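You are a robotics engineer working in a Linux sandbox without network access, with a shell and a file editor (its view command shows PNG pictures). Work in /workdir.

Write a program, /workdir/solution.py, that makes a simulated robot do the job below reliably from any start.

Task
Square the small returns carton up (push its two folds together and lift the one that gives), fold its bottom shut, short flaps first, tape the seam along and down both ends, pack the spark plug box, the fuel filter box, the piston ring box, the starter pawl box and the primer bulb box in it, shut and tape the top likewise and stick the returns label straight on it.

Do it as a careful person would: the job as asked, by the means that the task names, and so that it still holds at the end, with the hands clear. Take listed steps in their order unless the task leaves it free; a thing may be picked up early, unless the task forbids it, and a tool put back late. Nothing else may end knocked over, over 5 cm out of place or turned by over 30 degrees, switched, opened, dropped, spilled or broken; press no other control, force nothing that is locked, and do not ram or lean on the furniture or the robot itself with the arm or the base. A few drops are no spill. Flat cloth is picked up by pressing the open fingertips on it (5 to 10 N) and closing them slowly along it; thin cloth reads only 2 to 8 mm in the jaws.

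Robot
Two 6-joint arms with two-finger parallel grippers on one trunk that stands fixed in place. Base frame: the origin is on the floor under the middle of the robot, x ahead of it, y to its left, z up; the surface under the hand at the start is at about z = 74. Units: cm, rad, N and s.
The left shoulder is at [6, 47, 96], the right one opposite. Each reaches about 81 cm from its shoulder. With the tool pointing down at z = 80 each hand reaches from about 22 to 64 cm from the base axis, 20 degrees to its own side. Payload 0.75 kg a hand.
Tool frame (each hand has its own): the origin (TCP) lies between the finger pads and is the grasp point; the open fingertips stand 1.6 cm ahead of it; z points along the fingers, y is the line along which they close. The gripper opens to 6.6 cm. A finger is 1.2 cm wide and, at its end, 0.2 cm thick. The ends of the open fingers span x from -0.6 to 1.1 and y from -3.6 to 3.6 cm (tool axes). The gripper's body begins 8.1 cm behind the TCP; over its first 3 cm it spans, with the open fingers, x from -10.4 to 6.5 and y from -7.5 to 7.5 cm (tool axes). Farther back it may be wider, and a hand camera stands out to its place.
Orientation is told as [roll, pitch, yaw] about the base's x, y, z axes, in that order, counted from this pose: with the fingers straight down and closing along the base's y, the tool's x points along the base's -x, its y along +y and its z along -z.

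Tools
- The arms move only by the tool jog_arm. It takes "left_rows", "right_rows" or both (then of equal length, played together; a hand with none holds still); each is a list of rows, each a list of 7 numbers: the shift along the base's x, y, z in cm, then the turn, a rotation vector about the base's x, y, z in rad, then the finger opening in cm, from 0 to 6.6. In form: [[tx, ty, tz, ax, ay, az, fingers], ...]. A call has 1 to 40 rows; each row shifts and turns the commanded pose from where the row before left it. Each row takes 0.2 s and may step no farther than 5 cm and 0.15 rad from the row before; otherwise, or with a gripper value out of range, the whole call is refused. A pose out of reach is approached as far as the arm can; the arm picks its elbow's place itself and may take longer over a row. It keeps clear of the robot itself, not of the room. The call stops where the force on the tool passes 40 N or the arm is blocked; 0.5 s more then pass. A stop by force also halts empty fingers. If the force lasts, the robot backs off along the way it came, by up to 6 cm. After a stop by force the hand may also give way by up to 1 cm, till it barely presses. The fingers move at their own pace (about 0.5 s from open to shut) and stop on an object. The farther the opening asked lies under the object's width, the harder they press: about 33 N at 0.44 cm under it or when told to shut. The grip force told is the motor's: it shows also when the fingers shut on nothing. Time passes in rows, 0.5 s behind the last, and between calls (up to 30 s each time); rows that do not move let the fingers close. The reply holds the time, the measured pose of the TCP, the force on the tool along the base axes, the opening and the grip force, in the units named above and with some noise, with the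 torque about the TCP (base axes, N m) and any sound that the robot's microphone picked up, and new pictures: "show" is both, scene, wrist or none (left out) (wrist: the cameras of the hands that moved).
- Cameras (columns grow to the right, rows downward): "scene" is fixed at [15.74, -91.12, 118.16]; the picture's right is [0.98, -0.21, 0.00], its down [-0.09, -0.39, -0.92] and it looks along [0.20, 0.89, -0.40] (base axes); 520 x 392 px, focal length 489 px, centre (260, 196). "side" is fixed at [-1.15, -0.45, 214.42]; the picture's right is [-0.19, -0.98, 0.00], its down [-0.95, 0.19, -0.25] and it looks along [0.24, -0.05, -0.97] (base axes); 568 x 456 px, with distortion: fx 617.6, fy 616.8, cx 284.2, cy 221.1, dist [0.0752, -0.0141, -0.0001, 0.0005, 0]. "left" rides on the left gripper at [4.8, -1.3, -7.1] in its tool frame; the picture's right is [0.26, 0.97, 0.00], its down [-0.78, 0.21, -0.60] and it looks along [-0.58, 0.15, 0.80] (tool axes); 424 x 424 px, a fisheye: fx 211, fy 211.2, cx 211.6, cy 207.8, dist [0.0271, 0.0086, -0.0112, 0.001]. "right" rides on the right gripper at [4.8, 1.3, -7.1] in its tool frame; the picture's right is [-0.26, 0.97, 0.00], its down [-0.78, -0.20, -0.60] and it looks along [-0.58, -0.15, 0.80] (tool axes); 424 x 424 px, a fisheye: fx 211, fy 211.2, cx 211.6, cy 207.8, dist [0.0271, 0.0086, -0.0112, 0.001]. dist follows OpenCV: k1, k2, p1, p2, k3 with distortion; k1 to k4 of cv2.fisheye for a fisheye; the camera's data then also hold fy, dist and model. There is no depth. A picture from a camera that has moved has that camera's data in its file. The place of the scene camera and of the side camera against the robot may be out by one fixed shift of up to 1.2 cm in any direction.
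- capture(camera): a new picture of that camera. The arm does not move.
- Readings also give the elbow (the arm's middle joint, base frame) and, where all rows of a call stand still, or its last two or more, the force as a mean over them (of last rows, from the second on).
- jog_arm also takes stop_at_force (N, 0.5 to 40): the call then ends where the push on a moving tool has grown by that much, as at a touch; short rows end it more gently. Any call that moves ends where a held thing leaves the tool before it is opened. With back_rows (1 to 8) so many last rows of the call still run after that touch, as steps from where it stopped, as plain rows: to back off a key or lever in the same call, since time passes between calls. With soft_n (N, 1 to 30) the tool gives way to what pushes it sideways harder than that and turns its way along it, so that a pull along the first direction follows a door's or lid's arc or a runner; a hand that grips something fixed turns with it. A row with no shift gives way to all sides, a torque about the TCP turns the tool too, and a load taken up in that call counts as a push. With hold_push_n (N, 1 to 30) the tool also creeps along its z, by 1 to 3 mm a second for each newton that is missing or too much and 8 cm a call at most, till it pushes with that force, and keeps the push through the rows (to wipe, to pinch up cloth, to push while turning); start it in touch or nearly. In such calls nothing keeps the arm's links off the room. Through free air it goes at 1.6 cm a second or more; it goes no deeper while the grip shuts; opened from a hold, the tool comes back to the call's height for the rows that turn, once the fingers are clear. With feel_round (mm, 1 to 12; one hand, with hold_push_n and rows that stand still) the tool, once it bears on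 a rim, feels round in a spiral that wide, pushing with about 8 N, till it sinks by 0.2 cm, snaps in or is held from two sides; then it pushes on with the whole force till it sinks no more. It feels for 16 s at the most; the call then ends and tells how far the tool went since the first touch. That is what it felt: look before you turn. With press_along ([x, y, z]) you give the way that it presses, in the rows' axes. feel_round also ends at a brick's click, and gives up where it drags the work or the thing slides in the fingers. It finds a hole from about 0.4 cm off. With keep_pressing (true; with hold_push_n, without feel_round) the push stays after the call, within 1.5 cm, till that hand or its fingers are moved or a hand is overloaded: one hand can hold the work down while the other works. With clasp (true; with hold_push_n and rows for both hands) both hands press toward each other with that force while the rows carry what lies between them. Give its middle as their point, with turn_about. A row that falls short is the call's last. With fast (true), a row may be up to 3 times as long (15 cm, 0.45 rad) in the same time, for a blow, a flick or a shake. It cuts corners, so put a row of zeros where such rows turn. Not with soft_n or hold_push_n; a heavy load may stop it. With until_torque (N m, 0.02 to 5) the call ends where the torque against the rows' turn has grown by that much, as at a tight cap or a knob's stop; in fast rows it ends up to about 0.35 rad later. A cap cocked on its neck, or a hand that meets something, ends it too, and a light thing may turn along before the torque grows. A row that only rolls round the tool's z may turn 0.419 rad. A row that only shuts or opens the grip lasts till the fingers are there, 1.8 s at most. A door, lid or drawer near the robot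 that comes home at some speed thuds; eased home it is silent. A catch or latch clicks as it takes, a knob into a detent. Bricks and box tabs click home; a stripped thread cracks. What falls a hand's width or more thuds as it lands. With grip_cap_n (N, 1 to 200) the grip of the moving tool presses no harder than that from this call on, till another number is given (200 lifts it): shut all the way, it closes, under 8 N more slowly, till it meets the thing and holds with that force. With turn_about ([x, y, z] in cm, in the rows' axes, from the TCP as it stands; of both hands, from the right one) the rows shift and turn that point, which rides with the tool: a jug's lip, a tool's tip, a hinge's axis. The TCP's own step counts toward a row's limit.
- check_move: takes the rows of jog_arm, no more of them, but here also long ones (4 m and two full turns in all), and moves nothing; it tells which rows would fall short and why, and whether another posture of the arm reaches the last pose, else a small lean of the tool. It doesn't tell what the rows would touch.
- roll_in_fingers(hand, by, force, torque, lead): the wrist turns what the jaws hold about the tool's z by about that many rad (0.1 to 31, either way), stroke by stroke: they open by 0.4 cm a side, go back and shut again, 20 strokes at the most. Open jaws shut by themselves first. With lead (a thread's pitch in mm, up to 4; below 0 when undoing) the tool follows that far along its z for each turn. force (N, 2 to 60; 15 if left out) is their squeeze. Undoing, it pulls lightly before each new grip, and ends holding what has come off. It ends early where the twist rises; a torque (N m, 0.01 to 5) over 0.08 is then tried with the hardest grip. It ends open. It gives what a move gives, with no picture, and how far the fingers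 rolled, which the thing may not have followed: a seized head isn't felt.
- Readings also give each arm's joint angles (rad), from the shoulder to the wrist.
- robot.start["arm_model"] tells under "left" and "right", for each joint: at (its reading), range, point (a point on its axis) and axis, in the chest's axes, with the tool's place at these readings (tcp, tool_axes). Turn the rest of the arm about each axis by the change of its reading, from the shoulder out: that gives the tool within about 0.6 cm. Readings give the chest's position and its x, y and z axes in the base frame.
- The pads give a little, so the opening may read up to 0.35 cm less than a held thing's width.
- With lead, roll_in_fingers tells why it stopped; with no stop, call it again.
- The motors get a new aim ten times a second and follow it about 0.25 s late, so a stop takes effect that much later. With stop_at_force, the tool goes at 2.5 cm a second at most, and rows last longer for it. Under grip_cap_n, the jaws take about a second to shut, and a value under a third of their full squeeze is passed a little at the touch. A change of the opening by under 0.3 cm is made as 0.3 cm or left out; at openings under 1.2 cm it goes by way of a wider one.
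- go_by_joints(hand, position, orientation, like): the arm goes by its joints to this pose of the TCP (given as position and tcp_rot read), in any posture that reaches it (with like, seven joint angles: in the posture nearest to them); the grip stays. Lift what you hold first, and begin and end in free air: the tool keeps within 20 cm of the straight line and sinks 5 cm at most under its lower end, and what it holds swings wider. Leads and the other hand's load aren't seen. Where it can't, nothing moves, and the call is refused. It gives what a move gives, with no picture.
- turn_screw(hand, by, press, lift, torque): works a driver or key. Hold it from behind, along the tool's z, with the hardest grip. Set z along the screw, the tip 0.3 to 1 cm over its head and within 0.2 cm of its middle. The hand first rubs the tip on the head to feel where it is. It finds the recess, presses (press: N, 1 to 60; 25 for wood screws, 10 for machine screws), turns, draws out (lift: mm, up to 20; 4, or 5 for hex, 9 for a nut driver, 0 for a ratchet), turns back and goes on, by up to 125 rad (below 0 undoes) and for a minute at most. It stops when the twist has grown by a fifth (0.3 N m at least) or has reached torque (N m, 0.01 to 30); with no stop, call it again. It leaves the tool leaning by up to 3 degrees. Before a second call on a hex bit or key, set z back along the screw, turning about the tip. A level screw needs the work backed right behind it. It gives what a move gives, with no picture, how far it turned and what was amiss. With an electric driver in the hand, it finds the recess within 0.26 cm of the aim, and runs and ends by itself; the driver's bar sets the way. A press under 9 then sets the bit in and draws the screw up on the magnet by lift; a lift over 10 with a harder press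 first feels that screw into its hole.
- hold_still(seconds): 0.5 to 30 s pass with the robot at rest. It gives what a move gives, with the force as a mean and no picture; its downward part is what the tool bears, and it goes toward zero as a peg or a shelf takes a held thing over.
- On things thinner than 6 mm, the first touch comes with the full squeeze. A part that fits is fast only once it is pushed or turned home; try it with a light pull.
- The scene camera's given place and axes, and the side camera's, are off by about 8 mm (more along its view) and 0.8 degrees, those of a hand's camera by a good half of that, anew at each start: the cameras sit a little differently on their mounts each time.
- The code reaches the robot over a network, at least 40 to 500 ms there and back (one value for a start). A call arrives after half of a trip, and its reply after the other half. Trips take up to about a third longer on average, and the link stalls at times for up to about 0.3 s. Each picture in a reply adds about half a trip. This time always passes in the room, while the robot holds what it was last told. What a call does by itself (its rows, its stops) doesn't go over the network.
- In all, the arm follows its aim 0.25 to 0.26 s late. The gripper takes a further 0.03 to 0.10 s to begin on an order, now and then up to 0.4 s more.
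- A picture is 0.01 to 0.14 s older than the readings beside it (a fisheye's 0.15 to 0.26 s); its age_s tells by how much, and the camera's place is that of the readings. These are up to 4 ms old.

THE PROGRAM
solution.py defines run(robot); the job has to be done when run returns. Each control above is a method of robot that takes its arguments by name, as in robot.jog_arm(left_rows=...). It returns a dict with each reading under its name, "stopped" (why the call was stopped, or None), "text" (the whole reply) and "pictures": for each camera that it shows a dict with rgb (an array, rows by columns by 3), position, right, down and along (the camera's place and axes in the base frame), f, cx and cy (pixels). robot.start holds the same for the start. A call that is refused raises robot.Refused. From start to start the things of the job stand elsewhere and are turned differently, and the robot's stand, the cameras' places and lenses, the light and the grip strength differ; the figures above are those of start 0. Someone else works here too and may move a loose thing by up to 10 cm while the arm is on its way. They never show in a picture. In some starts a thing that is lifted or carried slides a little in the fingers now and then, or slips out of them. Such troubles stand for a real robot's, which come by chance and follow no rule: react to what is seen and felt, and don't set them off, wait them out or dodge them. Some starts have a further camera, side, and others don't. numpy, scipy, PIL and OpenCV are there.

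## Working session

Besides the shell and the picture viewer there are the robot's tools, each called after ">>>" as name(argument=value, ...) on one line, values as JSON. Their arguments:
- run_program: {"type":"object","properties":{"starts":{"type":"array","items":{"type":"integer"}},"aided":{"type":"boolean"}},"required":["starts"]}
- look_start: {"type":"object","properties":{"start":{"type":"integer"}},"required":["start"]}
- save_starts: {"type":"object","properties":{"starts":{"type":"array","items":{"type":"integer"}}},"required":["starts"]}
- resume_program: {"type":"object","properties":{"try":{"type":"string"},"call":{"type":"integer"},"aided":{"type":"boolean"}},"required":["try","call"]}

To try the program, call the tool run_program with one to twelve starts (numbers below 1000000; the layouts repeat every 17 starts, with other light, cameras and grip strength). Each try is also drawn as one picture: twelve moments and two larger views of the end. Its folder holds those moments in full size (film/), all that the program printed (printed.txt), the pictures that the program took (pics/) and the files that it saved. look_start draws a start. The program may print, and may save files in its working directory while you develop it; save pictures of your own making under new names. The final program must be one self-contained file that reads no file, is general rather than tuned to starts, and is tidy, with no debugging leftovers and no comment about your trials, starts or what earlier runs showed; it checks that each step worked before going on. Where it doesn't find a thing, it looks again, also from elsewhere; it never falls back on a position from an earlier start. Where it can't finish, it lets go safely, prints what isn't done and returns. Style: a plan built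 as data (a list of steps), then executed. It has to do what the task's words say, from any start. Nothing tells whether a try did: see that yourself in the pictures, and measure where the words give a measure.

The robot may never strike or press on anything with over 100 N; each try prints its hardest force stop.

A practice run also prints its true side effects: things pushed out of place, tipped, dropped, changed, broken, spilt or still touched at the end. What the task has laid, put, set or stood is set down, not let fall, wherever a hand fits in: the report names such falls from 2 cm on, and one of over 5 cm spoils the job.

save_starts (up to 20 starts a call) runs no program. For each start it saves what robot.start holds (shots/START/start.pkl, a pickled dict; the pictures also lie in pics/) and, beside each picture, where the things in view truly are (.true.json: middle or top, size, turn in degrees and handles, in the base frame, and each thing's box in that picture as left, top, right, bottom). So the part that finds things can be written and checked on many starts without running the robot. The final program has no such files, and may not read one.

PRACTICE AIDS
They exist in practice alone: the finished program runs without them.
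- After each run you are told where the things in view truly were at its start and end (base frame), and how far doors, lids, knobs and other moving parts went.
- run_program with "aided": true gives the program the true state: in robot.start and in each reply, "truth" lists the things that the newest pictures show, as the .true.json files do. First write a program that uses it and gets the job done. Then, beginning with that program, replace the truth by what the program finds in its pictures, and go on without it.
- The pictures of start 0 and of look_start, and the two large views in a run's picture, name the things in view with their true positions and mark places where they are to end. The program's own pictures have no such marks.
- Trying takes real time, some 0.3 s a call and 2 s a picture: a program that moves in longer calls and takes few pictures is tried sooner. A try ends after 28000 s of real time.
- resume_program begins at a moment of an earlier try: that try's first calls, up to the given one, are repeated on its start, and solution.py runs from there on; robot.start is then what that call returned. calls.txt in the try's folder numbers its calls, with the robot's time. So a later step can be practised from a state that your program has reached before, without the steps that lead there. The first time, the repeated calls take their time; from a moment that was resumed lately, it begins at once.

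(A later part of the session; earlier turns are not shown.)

View /workdir/view/a.png

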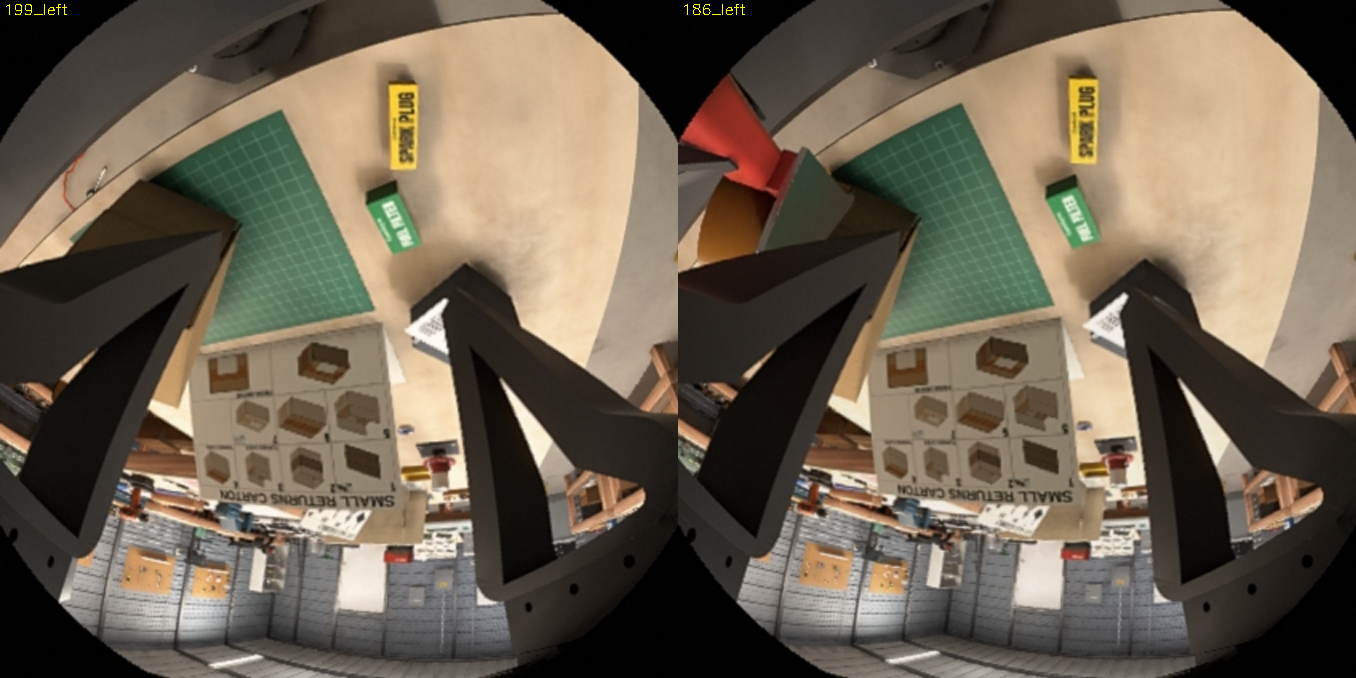

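```bash
cd /workdir && ls && wc -l src/*.py dev/*.py
```

```text
__pycache__
dev
mk.sh
mock.py
mont.py
pics
runs
shots
solution.py
src
start0
state
t1.py
t10.py
t11.py
t12.py
t13.py
t14.py
t15.py
t16.py
t17.py
t18.py
t2.py
t20.py
t21.py
t22.py
t23.py
t3.py
t4.py
t5.py
t6.py
t7.py
t8.py
t9.py
tools_sheet.py
view
zoom.py
  103 src/a_geometry.py
  291 src/b_arms.py
   77 src/c_carton.py
  503 src/e_steps.py
   25 src/f_plan.py
  130 dev/aid.py
  107 dev/base.py
   29 dev/e1.py
   29 dev/e2.py
   32 dev/e3.py
   42 dev/e4.py
   14 dev/e5.py
   22 dev/e6.py
   46 dev/g1.py
   87 dev/g2.py
  146 dev/m1.py
   24 dev/m2.py
   78 dev/matfit.py
  185 dev/motion0.py
   31 dev/truth_eyes.py
   50 dev/util.py
   15 dev/vt.py
   18 dev/x1.py
   13 dev/x2.py
 2097 total
```

```bash
cd /workdir && cat src/a_geometry.py src/b_arms.py
```

```text
import copy
import math
import re

import cv2
import numpy as np
from scipy.optimize import least_squares, minimize
from scipy.spatial.transform import Rotation

# ---------------------------------------------------------------- geometry

EX, EY, EZ = np.eye(3)
TABLE, MAT = 74.0, 74.2


class Failed(Exception):
    """A step could not be done."""


class Stopped(Failed):
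    """The robot broke a move off."""


def vec(*values):
    return np.array(values, float)


def norm(v):
    return float(np.linalg.norm(v))


def unit(v):
    return np.asarray(v, float) / norm(v)


def sind(deg):
    return math.sin(math.radians(deg))


def cosd(deg):
    return math.cos(math.radians(deg))


def wrap(deg, period=360):
    return (deg + period / 2) % period - period / 2


def heading(deg):
    return vec(cosd(deg), sind(deg), 0)


def azimuth(v):
    return math.degrees(math.atan2(v[1], v[0]))


def turned(rotvec):
    return Rotation.from_rotvec(rotvec).as_matrix()


def rot(axis, deg):
    return turned(unit(axis) * math.radians(deg))


def rotvec(R):
    return Rotation.from_matrix(R).as_rotvec()


def tool(z, x=None, y=None):
    """Tool axes with the fingers along z and its x (camera side) or y (closing line) as near as can be to the one given."""
    z = unit(z)
    y = np.cross(z, x) if y is None else np.asarray(y, float)
    y = unit(y - z * (y @ z))
    return np.column_stack([np.cross(y, z), y, z])


def leaning(toward, deg):
    """The direction that points down and by so many degrees toward a level direction."""
    return -EZ * cosd(deg) + toward * sind(deg)


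def between(a, b, t):
    return a[0] + (b[0] - a[0]) * t, turned(rotvec(b[1] @ a[1].T) * t) @ a[1]


class Solid:
    """A box with its middle, its axes (columns) and its size."""

    def __init__(self, middle, axes, size):
        self.p, self.R, self.half = np.asarray(middle, float), np.asarray(axes, float), np.asarray(size, float) / 2

    def distance(self, points):
        d = np.abs((points - self.p) @ self.R) - self.half
        return np.linalg.norm(np.maximum(d, 0), axis=-1) + np.minimum(d.max(-1), 0)

    def hides(self, eye, points, short=0.3):
        """Which of the points lie behind this box as seen from the eye."""
        o, d = (eye - self.p) @ self.R, (points - eye) @ self.R
        d = np.where(np.abs(d) < 1e-9, 1e-9, d)
        a, b = (-self.half - o) / d, (self.half - o) / d
        enter, leave = np.minimum(a, b).max(-1), np.maximum(a, b).min(-1)
        return (enter < leave) & (leave > 0) & (enter < 1 - short / np.linalg.norm(d, axis=-1))


# ---------------------------------------------------------------- arms

HANDS = ('left', 'right')
SIDE = {'left': -1, 'right': 1}
OPEN = 6.6
UPPER, BEND, FORE, WRIST = math.hypot(30, 6), math.atan2(6, 30), 30.0, 20.0
LOW = vec(-3.05, -1.80, 0.06, -3.05, -1.82, -3.05)
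HIGH = vec(3.05, 1.21, 3.08, 3.05, 2.18, 3.05)
FRICTION = np.radians([0.16, 0.48, 0.11, 0.17, 0.25, 0.14])  # how far each joint trails its aim
LOADED = np.radians([0, 0.082, 0.082, 0, 0, 0])  # and how much farther for each N m on it
SAG = np.radians([0, 0.188, 0.094, 0.5, 0.4, 0.9])  # how far each N m bends it
STRAIGHT = 0.13  # rad: a wrist bent by less counts as straight
TIP = vec(0.3, 0, 1.6)  # the point between the fingertips, from the TCP: every pose below is that of this point
DOWN = np.diag([-1.0, 1.0, -1.0])
EMPTY = 0.0, np.zeros(3)


def about_z(a):
    c, s = math.cos(a), math.sin(a)
    return np.array([[c, -s, 0], [s, c, 0], [0, 0, 1.0]])


def about_y(a):
    c, s = math.cos(a), math.sin(a)
    return np.array([[c, 0, s], [0, 1.0, 0], [-s, 0, c]])


def shoulder(hand):
    return vec(6, -47 * SIDE[hand], 96)


def links(hand, q):
    """Elbow, wrist and tool axes at these joint angles."""
    s = SIDE[hand]
    waist = about_z(s * q[0])
    elbow = shoulder(hand) + UPPER * (waist @ about_y(q[1] + BEND))[:, 2]
    fore = waist @ about_y(q[1] + q[2])
    return elbow, elbow + FORE * fore[:, 2], fore @ about_z(s * q[3]) @ about_y(q[4]) @ about_z(s * q[5])


def forward(hand, q):
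    _, wrist, R = links(hand, q)
    return wrist + R @ (TIP + WRIST * EZ), R


def inverse(hand, p, R, near=None):
    """Joint angles for a pose, and the margin to the nearest limit (below zero: out of reach)."""
    s = SIDE[hand]
    w = p - R @ (TIP + WRIST * EZ) - shoulder(hand)
    spare = (UPPER + FORE - 0.6 - norm(w)) / 10
    d = min(max(norm(w), 5), UPPER + FORE - 0.3)
    waist = math.atan2(w[1], w[0])
    lean = math.atan2(math.hypot(w[0], w[1]), w[2])
    upper = lean - math.acos((UPPER ** 2 + d * d - FORE ** 2) / (2 * UPPER * d)) - BEND
    fore = lean + math.acos((FORE ** 2 + d * d - UPPER ** 2) / (2 * FORE * d))
    M = (about_z(waist) @ about_y(fore)).T @ R
    pitch = math.acos(np.clip(M[2, 2], -1, 1))
    roll, spin = s * math.atan2(M[1, 2], M[0, 2]), s * math.atan2(M[2, 1], -M[2, 0])
    q = vec(s * waist, upper, fore - upper, roll, pitch, spin)
    if near is not None:
        flipped = vec(*q[:3], wrap(roll + math.pi, math.tau), -pitch, wrap(spin + math.pi, math.tau))
        q = min(q, flipped, key=lambda o: np.abs(o - near).sum())
    return q, min(spare, (q - LOW).min(), (HIGH - q).min())


def within_reach(hand, p, R):
    """The pose, with the tool leaned away from its shoulder as far as the arm's length asks."""
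    for _ in range(20):
        w = p - R @ (TIP + WRIST * EZ) - shoulder(hand)
        if norm(w) < 58.5:
            break
        R = turned(unit(np.cross(R[:, 2], w)) * (norm(w) - 58.45) / 22) @ R
    return p, R


def weight_moments(hand, q, load):
    """What the arm's own weight and its load (kg, and where in the hand) do to each joint, in N m."""
    s, top = SIDE[hand], shoulder(hand)
    elbow, wrist, R = links(hand, q)
    level = about_z(s * q[0])[:, 1]
    fore = (wrist - elbow) / FORE
    axes = (s * EZ, level, level, s * fore, rot(fore, s * math.degrees(q[3])) @ level, s * R[:, 2])
    masses = ((0.8, (top + elbow) / 2, 2), (0.85, (elbow + wrist) / 2, 3), (0.9, wrist + R @ vec(-1.5, 0, 9), 6),
              (load[0], wrist + R @ (TIP + WRIST * EZ + load[1]), 6))
    return vec(*(sum(np.cross(at - pivot, -0.098 * mass * EZ) @ axis for mass, at, last in masses if j < last)
                 for j, (pivot, axis) in enumerate(zip((top, top, elbow, elbow, wrist, wrist), axes))))


def hand_points(opening):
    """Points on the outside of a hand, in tool axes from the point between its fingertips."""
    points = []
    for back in (0, 0.7, 1.5, 2.5, 3.5, 4.5, 5.5, 7.3, 9.2):
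        half, thick = min(0.6 + 0.37 * back, 3.2), min(0.2 + 0.39 * back, 2.3)
        points += [(x * half, s * (opening / 2 + y * thick), -back) for x in (-1, 0, 1) for y in (0, 1) for s in (-1, 1)]
    points += [(x * (3.0 - 0.12 * abs(y)) - 0.3, y, z) for x in (-1, 0, 1) for y in np.linspace(-7.7, 7.7, 9) for z in (-9.4, -12.5)]
    points += [(x, y, z) for x, z in ((4, -8.6), (5.4, -8.1), (6.3, -9.3), (5.2, -10.6)) for y in (-2.2, 0, 2.2)]
    points += [(x, y, z) for x, z in ((-5.5, -13), (-7, -12), (-8.6, -11.2), (-10.2, -11.6), (-11.2, -13.8), (-7.5, -16)) for y in (-2.3, 0, 2.3)]
    points += [(x, y, z) for x in (-3, 2.6) for y in (-2.8, 2.8) for z in (-15, -18, -21.6, -24)]
    return np.array(points, float)


def clearance(pose, opening, solids, skip=0):
    """Least distance from a hand at this pose to the solids, leaving out so many cm of the fingers' ends."""
    points = hand_points(opening)
    points = pose[0] + points[-points[:, 2] >= skip] @ pose[1].T
    return min((s.distance(points).min() for s in solids), default=99.0)


class Arm:
    """One arm: its joint offsets, what it was last told, and where it truly is."""

    def __init__(self, hand, reply):
        self.hand = hand
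        self.offset = np.zeros(6)
        self.mount = np.zeros(6)
        self.bias = np.zeros(6)
        self.lead = np.zeros(6)
        self.load = EMPTY
        self.grip = OPEN
        self.read(reply)
        self.rest()
        self.sent = forward(hand, self.joints - SAG * weight_moments(hand, self.joints, EMPTY))

    def read(self, reply):
        hand = self.hand
        R = Rotation.from_euler('xyz', reply[hand + '_tcp_rot']).as_matrix() @ DOWN
        self.told = np.array(reply[hand + '_position'], float) + R @ TIP, R
        self.joints = np.delete(np.array(reply[hand + '_joint angles'], float), 2)
        self.force = np.array(reply[hand + '_contact_force'], float)
        self.opening = reply[hand + '_opening']

    @property
    def pose(self):
        (p, R), (a, A), (b, B) = self.told, forward(self.hand, self.joints), forward(self.hand, self.joints + self.offset)
        return p + b - a, B @ A.T @ R

    @property
    def error(self):
        return self.pose[0] - self.aim[0]

    def rest(self):
        """Take the arm's aim to be where it is, as the robot does after a stop."""
        self.sent, self.aim, self.q = self.told, self.pose, self.joints + self.offset
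        self.driven = self.q - self.bias

    def learn(self):
        """In free air, what is left between the aim and the hand is allowed for from now on."""
        self.bias = self.bias + np.clip(self.joints + self.offset - self.q, -0.03, 0.03)

    def command(self, q):
        """The joint angles to ask for in order to get these true ones, with friction and sag allowed for."""
        self.aim, self.q = forward(self.hand, q), q
        driven, moments = q - self.bias, weight_moments(self.hand, q, self.load)
        band = 0.92 * (FRICTION + LOADED * np.abs(moments))
        self.lead, self.driven = np.clip(self.lead + 12 * (driven - self.driven), -band, band), driven
        return np.clip(driven - self.offset + self.lead - SAG * moments, LOW, HIGH)

    def row_to(self, q, grip):
        """The row that takes the hand to these true joint angles, and whether it gets there."""
        self.grip = grip
        p, R = forward(self.hand, self.command(q))
        tcp = self.sent[0] - self.sent[1] @ TIP
        shift, turn = p - R @ TIP - tcp, rotvec(R @ self.sent[1].T)
        share = min(1, 4.9 / (norm(shift) + 1e-9), 0.148 / (norm(turn) + 1e-9))
        R = turned(turn * share) @ self.sent[1]
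        self.sent = tcp + shift * share + R @ TIP, R
        return [round(float(v), 5) for v in (*shift * share, *turn * share, grip)], share == 1


class Hands:
    """Moves both arms along true poses."""

    def __init__(self, robot):
        self.robot = robot
        self.arms = {hand: Arm(hand, robot.start) for hand in HANDS}
        self.sounds = []

    def __getitem__(self, hand):
        return self.arms[hand]

    def call(self, name, **arguments):
        reply = getattr(self.robot, name)(**arguments)
        if 'left_tcp_rot' in reply:
            for arm in self.arms.values():
                arm.read(reply)
        self.sounds += [word for line in re.findall('heard: (.*)', reply['text']) for word in re.findall('[a-z]+', line)]
        return reply

    def heard(self, sound):
        """How often this sound has been heard since it was last asked for."""
        heard, self.sounds = self.sounds.count(sound), [other for other in self.sounds if other != sound]
        return heard

    def play(self, tracks, wait=0):
        """Runs tracks: for each hand a list of joint angles, each with an opening."""
        rows, before = [], {hand: self[hand].q for hand in tracks}
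        for k in range(max(map(len, tracks.values()))):
            goal = {hand: track[min(k, len(track) - 1)] for hand, track in tracks.items()}
            n = max(self.rows_between(hand, before[hand], q, 4.4, 0.13) for hand, (q, _) in goal.items())
            rows += [{hand: (before[hand] + (q - before[hand]) * (i + 1) / n, grip) for hand, (q, grip) in goal.items()} for i in range(n)]
            before = {hand: q for hand, (q, _) in goal.items()}
        rows += rows[-1:] * wait
        while rows:
            straight = lambda row: [hand for hand, (q, _) in row.items() if abs(q[4] - self[hand].offset[4]) < STRAIGHT]
            if straight(rows[0]):
                # With a straight wrist a pose does not tell its joints apart, so that stretch is done by the joints.
                while len(rows) > 1 and straight(rows[0]):
                    rows.pop(0)
                for hand, (q, _) in rows[0].items():
                    self.by_joints(hand, q)
            part = {hand + '_rows': [] for hand in tracks}
            for _ in range(40):
                steps = {hand: self[hand].row_to(*rows[0][hand]) for hand in tracks}
                for hand, (row, _) in steps.items():
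                    part[hand + '_rows'].append(row)
                if all(there for _, there in steps.values()):
                    rows.pop(0)
                if not rows or straight(rows[0]):
                    break
            reply = self.call('jog_arm', show='none', **part)
            astray = [hand for hand in tracks if np.abs(self[hand].joints + self[hand].offset - self[hand].q).max() > 0.5]
            if reply['stopped'] or astray or 'out of reach' in reply['text']:
                for hand in HANDS:
                    self.by_joints(hand, self[hand].joints + self[hand].offset if hand in tracks else self[hand].q)
                raise Stopped(reply['stopped'] or 'the arm fell short')

    def by_joints(self, hand, q):
        """The robot's own move by its joints, which may change the arm's posture."""
        joints = self[hand].command(q)
        p, R = self[hand].sent = forward(hand, joints)
        self.call('go_by_joints', hand=hand, position=(p - R @ TIP).tolist(), orientation=Rotation.from_matrix(R @ DOWN).as_euler('xyz').tolist(),
                  like=np.insert(joints, 2, 0).tolist())

    @staticmethod
    def rows_between(hand, a, b, step, turn):
        poses = [forward(hand, a + (b - a) * t) for t in np.linspace(0, 1, 5)]
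        longest = max(max(norm(u[0] - v[0]) / step, norm(rotvec(u[1] @ v[1].T)) / turn) for u, v in zip(poses, poses[1:]))
        return max(1, math.ceil(max(4 * longest, np.abs(b - a).max() / 0.25) - 1e-6))

    def move(self, step=3.0, turn=0.11, wait=0, **paths):
        """Straight lines through the waypoints (position, axes, opening) of each hand; what is left out stays."""
        paths = {hand: path if isinstance(path, list) else [path] for hand, path in paths.items()}
        at = {hand: (*self[hand].aim, self[hand].grip) for hand in paths}
        q = {hand: self[hand].q for hand in paths}
        tracks = {hand: [] for hand in paths}
        for k in range(max(map(len, paths.values()))):
            to = {}
            for hand, path in paths.items():
                point = (*path[min(k, len(path) - 1)], None, None, None)
                to[hand] = tuple(old if new is None else new for old, new in zip(at[hand], point))
            n = max(1, *(math.ceil(max(norm(to[h][0] - at[h][0]) / step, norm(rotvec(to[h][1] @ at[h][1].T)) / turn) - 1e-6) for h in paths))
            for hand in paths:
                for i in range(n):
                    q[hand] = self.solve(hand, between(at[hand], to[hand], (i + 1) / n), q[hand])
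                    tracks[hand].append((q[hand], to[hand][2]))
            at = to
        self.play(tracks, wait)

    def follow(self, poses, **options):
        """Both hands through a list of waypoints, each of which names the hands."""
        self.move(**{hand: [pose[hand] for pose in poses] for hand in poses[0]}, **options)

    def shift(self, step=3.0, **shifts):
        self.move(step=step, **{hand: (self[hand].aim[0] + shift,) for hand, shift in shifts.items()})

    def solve(self, hand, pose, near):
        q, margin = inverse(hand, *pose, near)
        if margin < -0.15 or np.abs(q - near).max() > 2.0:
            raise Failed('the %s hand cannot get there' % hand)
        return q

    def swing(self, **goals):
        """A move through free air, evenly in all joints."""
        tracks = {hand: [(inverse(hand, *goal[:2])[0], goal[2] if len(goal) > 2 else self[hand].grip)] for hand, goal in goals.items()}
        self.play(tracks, 1)
        for hand in goals:
            self[hand].learn()

    def settle(self, tolerance=0.15, **goals):
        """A move that ends in free air, with what the soft joints leave over taken out."""
        hands = [hand for hand in HANDS if hand in goals]
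        self.move(wait=1, **goals)
        for _ in range(3):
            hands = [hand for hand in hands if norm(self[hand].error) > tolerance]
            if not hands:
                break
            for hand in hands:
                self[hand].learn()
            self.move(wait=1, **{hand: () for hand in hands})
```

```bash
cd /workdir && cat src/c_carton.py src/f_plan.py dev/truth_eyes.py dev/aid.py mk.sh
```

```text
# ---------------------------------------------------------------- the carton

LONG, SHORT, BOARD = 22.0, 15.0, 0.35  # inside measures and the board's thickness
HINGE = {'long': 5.03, 'short': 4.68}  # from the middle to the flaps' hinges
FLAP = 7.55
RIM = HINGE['long'] + BOARD / 2
WALLS = ('front', 'right', 'back', 'left')


class Carton:
    """The carton's middle, its axes (x along the front wall to its left, y from the front wall inward, z from bottom to top),
    the angle between the front and right walls (0 flat, 90 square) and each flap's angle (0 in line with its wall, 90 shut)."""

    def __init__(self, p, R, angle=90.0):
        self.p, self.R, self.angle = p, R, angle
        self.flaps = {(wall, end): 0.0 for wall in WALLS for end in (-1, 1)}

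    def wall(self, name):
        """The middle of a wall's inner face, its outward normal, its level direction and its width."""
        long, short = self.R[:, 0], self.R @ vec(-cosd(self.angle), sind(self.angle), 0)
        along, across, width, depth = (long, short, LONG, SHORT) if name in ('front', 'back') else (short, long, SHORT, LONG)
        across = across * (1 if name in ('back', 'left') else -1)
        out = np.cross(self.R[:, 2], along)
        return self.p + across * depth / 2, out * np.sign(out @ across), along, width

    def flap(self, name, end, angle=None):
        """The middle of a flap's hinge, the way from it to the free edge, and the flap's outward normal."""
        middle, out, _, width = self.wall(name)
        angle = self.flaps[name, end] if angle is None else angle
        up = end * self.R[:, 2]
        hinge = middle + out * BOARD / 2 + up * HINGE['long' if width == LONG else 'short']
        return hinge, up * cosd(angle) - out * sind(angle), out * cosd(angle) + up * sind(angle)

    @property
    def seam(self):
        return unit(self.R[:, 0] * vec(1, 1, 0))

    @property
    def across(self):
        """The level direction square to the seam, away from the robot."""
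        return np.cross(self.seam, EZ)

    @property
    def up(self):
        """The end that is uppermost: -1 for the bottom, 1 for the top."""
        return 1 if self.R[2, 2] > 0 else -1

    @property
    def top(self):
        return self.p + RIM * EZ

    def long_wall(self, hand):
        """The long wall on this hand's side."""
        return 'front' if (hand == 'left') == (self.up > 0) else 'back'

    def panels(self):
        solids = {}
        for name in WALLS:
            middle, out, along, width = self.wall(name)
            height = 2 * HINGE['long' if width == LONG else 'short']
            solids[name] = Solid(middle + out * BOARD / 2, np.column_stack([along, self.R[:, 2], out]), (width, height, BOARD))
            for end in (-1, 1):
                hinge, way, normal = self.flap(name, end)
                solids[name, end] = Solid(hinge + way * FLAP / 2, np.column_stack([along, way, normal]), (width - 0.5, FLAP, BOARD))
        return solids



# ---------------------------------------------------------------- the other things

# The tape gun's axes: toward its nose, toward the side where the tape runs, and up as it lies on the table.
ROLLER, ROLLER_RADIUS, GUN_HALF = vec(14.2, -5.1, 0), 1.15, 2.9
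GUN_GRASP, GUN_MASS = vec(-6.5, -1.7, -1.9), 0.45
BOXES = {'spark plug box': (8.8, 2.6, 2.6), 'fuel filter box': (7.5, 3.8, 3.4), 'piston ring box': (5.2, 5.2, 2.0),
         'starter pawl box': (6.4, 4.2, 2.4), 'primer bulb box': (4.2, 4.0, 3.2)}
LABEL, FEEDER_TOP = (11.4, 7.6), 81.5

# ---------------------------------------------------------------- the plan

PLAN = [
    ('get ready', get_ready),
    ('slide', slide_carton),
    ('open', push_folds),
    ('stand', stand_up),
    ('square', square_up),
    ('short1', fold_short_flaps),
    ('swing', swing_round),
    ('long1', fold_long_flaps),
    ('gun1', take_gun),
    ('hold1', hold_seam),
    ('tape1', tape_seam),
    ('back1', return_gun),
    ('over', turn_over),
    ('spread', spread_flaps),
    *((name, pack_box, name) for name in SLOTS),
    ('short2', fold_short_flaps),
    ('long2', fold_long_flaps),
    ('gun2', take_gun),
    ('hold2', hold_seam),
    ('tape2', tape_seam),
    ('back2', return_gun),
]
class Eyes:
    def __init__(self, hands): self.hands = hands; self.home = None
    def calibrate(self):
        H = self.hands
        H['left'].offset = np.radians([-0.9, .1, -.8, 4.25, -.45, 2.3]); H['left'].mount = vec(*np.radians([.12, -.4, -.07]), -.43, .33, .4)
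        H['right'].offset = np.radians([1.3, 0, 0, -3.25, -3.0, 5.05]); H['right'].mount = vec(*np.radians([-.15, -.2, .02]), -.65, -.03, .45)
        for h in HANDS: sent = H[h].sent; H[h].rest(); H[h].sent = sent
        self.mat = vec(MATX, 0.7, MAT)
    def flat_carton(self):
        return self.carton(Carton(vec(MATX + 2, -4, 75), np.column_stack([EY, EZ, EX]), 2))
    def carton(self, c):
        class J: pass
        j = J(); j.hands = self.hands; j.carton = copy.deepcopy(c)
        if MOCK and c.angle < 5 and Log.calls > 3: j.carton.p = vec(MATX - np.interp(MATX, (36, 48), (0.5, 3)), -0.3, 75)
        return true_carton(j, 'scene', 'side')
    def gun(self):
        prior = self.mat + vec(11.3, -31.8, 2.7), rot(EZ, 10)
        return (true_gun(self, prior[1], 'scene') if self.home else None) or prior
    def held_gun(self, held):
        self.home = True
        q, S = self.hands['right'].pose
        t = true_gun(self, S @ held[1], 'scene')
        if t is None: return held
        held = S.T @ (t[0] + t[1] @ ROLLER - q), S.T @ t[1]
        print('   held', held[0], np.degrees(rotvec(held[1] * vec(1, -1, -1))))
        return held
    def box(self, name):
        if MOCK: t = [t for t in pickle.load(open('/workdir/shots/0/boxes.pkl', 'rb')) if t['name'] == name][0]
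        else: peek(self, 'scene', 'side'); t = Log.truth[name]
        return np.array(t['centre'], float), rot(EZ, t['yaw']), BOXES[name]
MATX = float(__import__('os').environ.get('MATX', 42.1))
import pickle, glob, os
np.set_printoptions(precision=1, suppress=True, linewidth=200)
class Log:
    calls = 0; free = False; near = {}; truth = {}; joints = []; loud = True
_call = Hands.call
def call(self, name, **a):
    r = _call(self, name, **a); Log.calls += 1; Log.last = r if 'left_tcp_rot' in r else {**Log.last, **r}
    for t in r.get('truth') or []: Log.truth[t['name'].replace('small returns ', '')] = t
    if name in ('jog_arm', 'go_by_joints'):
        s = []
        for h in HANDS:
            if h + '_rows' in a or a.get('hand') == h:
                A = self[h]; (p, R), (q, S) = A.aim, A.pose
                s.append('%s%s e%s r%.0f lag%.1f F%s o%.2f' % (h[0], q, q - p, math.degrees(norm(rotvec(S @ R.T))), norm(A.sent[0] - A.told[0]), np.round(A.force).astype(int), A.opening))
        extra = [l for l in r['text'].split('\n') if not l.startswith(('time', 'left_', 'right_', 'chest', 'left joints', 'right joints', 'truth', 'stops so far', 'stopped in'))]
        if Log.loud or r['stopped'] or extra: print('#%d' % Log.calls, ' '.join(s), r['stopped'] or '', ' | '.join(extra)[:200])
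    return r
Hands.call = call
_solve = Hands.solve
def solve(self, hand, pose, near):
    q, m = inverse(hand, *pose, near)
    if m < 0 or np.abs(q - near).max() > 0.7: print('WARN', hand, pose[0], 'margin %.2f' % m, near, q)
    return _solve(self, hand, pose, near)
Hands.solve = solve

_swing = Hands.swing
def swing(self, **k):
    Log.free = True; r = _swing(self, **k); Log.free = False; return r
Hands.swing = swing

def peek(job, *cams):
    Log.truth = {}
    for c in cams or ('scene',): job.hands.call('capture', camera=c)
def true_carton(job, *cams):
    peek(job, *cams); T = Log.truth; c = job.carton
    if MOCK: return c
    ang = [t['now'] if 'back' not in n else 180 - t['now'] for n, t in T.items() if n.endswith(' wall')]
    if ang: c.angle = float(np.mean(ang))
    for w in WALLS:
        for e, en in ((-1, 'bottom'), (1, 'top')):
            t = T.get('carton %s %s flap' % (w, en))
            if t: c.flaps[w, e] = t['now']
    p0, R0 = c.p, c.R
    def res(x):
        c.p, c.R = p0 + x[:3], turned(x[3:]) @ R0; r = list(x * 1e-3); P = c.panels()
        for w in WALLS:
            t = T.get('carton %s wall' % w if w != 'front' else 'carton')
            if t and w != 'front': r += list(P[w].p - t['centre'])
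            for e, en in ((-1, 'bottom'), (1, 'top')):
                t = T.get('carton %s %s flap' % (w, en))
                if t: r += list(c.flap(w, e)[0] - t['pivot']) + list(P[w, e].p - t['centre'])
        return r
    r = least_squares(res, np.zeros(6)); res(r.x)
    print('   CARTON#%d' % Log.calls, c.p, 'x az %.1f el %.1f' % (azimuth(c.R[:, 0]), math.degrees(math.asin(c.R[2, 0]))), 'z', np.round(c.R[:, 2] * 100).astype(int), 'angle %.1f' % c.angle,
          ' '.join('%s%s%d' % (w[0], 'bt'[e > 0], a) for (w, e), a in c.flaps.items() if abs(a) > 0.5), 'fit %.2f' % np.abs(r.fun).max(),
          [(n, {k: v for k, v in t.items() if k not in ('name', 'box')}) for n, t in T.items() if 'tape' in n and 'gun' not in n] or '')
    return c

def key(r): return '%08.2f_%s' % (r['time'], '_'.join('%.0f' % v for v in (*r['left_position'], *r['right_position'])))
MOCK = False
def run(robot):
    Log.last = robot.start
    for t in robot.start.get('truth') or []: Log.truth[t['name'].replace('small returns ', '')] = t
    done = -1
    if robot.start['time'] > 0.5:
        fs = sorted(glob.glob('/workdir/state/*.pkl'), key=lambda f: (f.split('/')[-1][:-4] != key(robot.start), abs(float(f.split('/')[-1][:8]) - robot.start['time']), -os.path.getmtime(f)))
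        state, name, Log.calls = pickle.load(open(fs[0], 'rb'))
        print('resumed after', name, fs[0].split('/')[-1], key(robot.start))
        job = Job(robot); thaw(job, state)
        done = [s[0] for s in PLAN].index(name)
    else:
        job = Job(robot)
    Log.hands = job.hands; Log.job = job; Log.sent0 = {h: job.hands[h].sent for h in HANDS}
    for name, step, *args in PLAN[done + 1:]:
        try: step(job, *args)
        except Failed as e: print('FAILED', name, e); return
        if MOCK: print('==', name, {k: round(float(v), 1) for k, v in Log.near.items() if v < 4}); Log.near = {}; continue
        job.hands.call('hold_still', seconds=0.5)
        print('== %s: call %d t%.0f' % (name, Log.calls, Log.last['time']))
        if name == STOP: pickle.dump((freeze(job), name, Log.calls), open('/workdir/state/%s.pkl' % key(Log.last), 'wb')); return
        pickle.dump((freeze(job), name, Log.calls), open('/workdir/state/%s.pkl' % key(Log.last), 'wb'))
def pack(v):
    if type(v).__name__ in globals() and type(v) is globals()[type(v).__name__] and hasattr(v, '__dict__'):
        return ('@', type(v).__name__, {k: pack(x) for k, x in v.__dict__.items() if k != 'robot'})
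    if isinstance(v, dict): return {k: pack(x) for k, x in v.items()}
    if isinstance(v, list): return [pack(x) for x in v]
    return v
def unpack(v):
    if isinstance(v, tuple) and len(v) == 3 and isinstance(v[0], str) and v[0] == '@':
        o = object.__new__(globals()[v[1]]); o.__dict__.update({k: unpack(x) for k, x in v[2].items()}); return o
    if isinstance(v, dict): return {k: unpack(x) for k, x in v.items()}
    if isinstance(v, list): return [unpack(x) for x in v]
    return v
def freeze(job): return pack(job)
def thaw(job, state):
    robot = job.hands.robot; job.__dict__.update(unpack(state).__dict__); job.hands.robot = robot; job.eyes.hands = job.hands
    for a in job.hands.arms.values():
        a.read(robot.start)
        if isinstance(a.bias, tuple):
            a.sent = a.sent[0] + a.bias[0], a.sent[1] @ a.bias[1]; a.bias = np.zeros(6); a.load = EMPTY; a.driven = a.q

def true_gun(job, prior, *cams):
    peek(job, *cams)
    if MOCK: return None
    for c in ('side', 'scene', 'left', 'right'):
        if 'red tape gun' not in Log.truth: job.hands.call('capture', camera=c)
    t = Log.truth.get('red tape gun')
    if not t: print('   no gun in truth'); return None
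    c = np.array(t['centre'], float); h = np.array(t['handles'][0], float)
    def res(x):
        G = turned(x) @ prior
        return [*((c + G @ vec(-9.34, -1.70, 0) - h) / 0.05), (math.degrees(math.acos(np.clip(G[2, 2], -1, 1))) - t.get('tilt', 0)) / 0.3,
                wrap(azimuth(G[:, 0]) - t['yaw']) / 0.3 * math.hypot(G[0, 0], G[1, 0]), *(x / 0.5)]
    return c, turned(least_squares(res, vec(0.01, 0.01, 0.01)).x) @ prior

_go = Roller.go
def go(self, *points, **k):
    m = _go(self, *points, **k); job = self.job
    if MOCK: print('#', points[-1], job.hands['right'].q)
    if MOCK or not TRACE: return m
    t = true_gun(job, job.hands['right'].pose[1] @ job.held[1], 'side')
    tr = t[0] + t[1] @ ROLLER - self.top if t else vec(0, 0, 0)
    print('     cmd', np.array(points[-1]), 'kin %.2f %.2f' % tuple(m), 'true %.2f %.2f lat %.2f' % (tr @ self.seam, tr[2], tr @ np.cross(EZ, self.seam)), np.round(job.hands['right'].joints[3:], 2).tolist())
    if TRACE > 1:
        class J: pass
        j = J(); j.hands = job.hands; j.carton = copy.deepcopy(job.carton); true_carton(j, 'scene', 'side')
    return m
Roller.go = go
TRACE = 1
STOP = 'back1'
#!/bin/bash
cat src/a_geometry.py src/b_arms.py src/c_carton.py "$@" dev/aid.py > solution.py
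```

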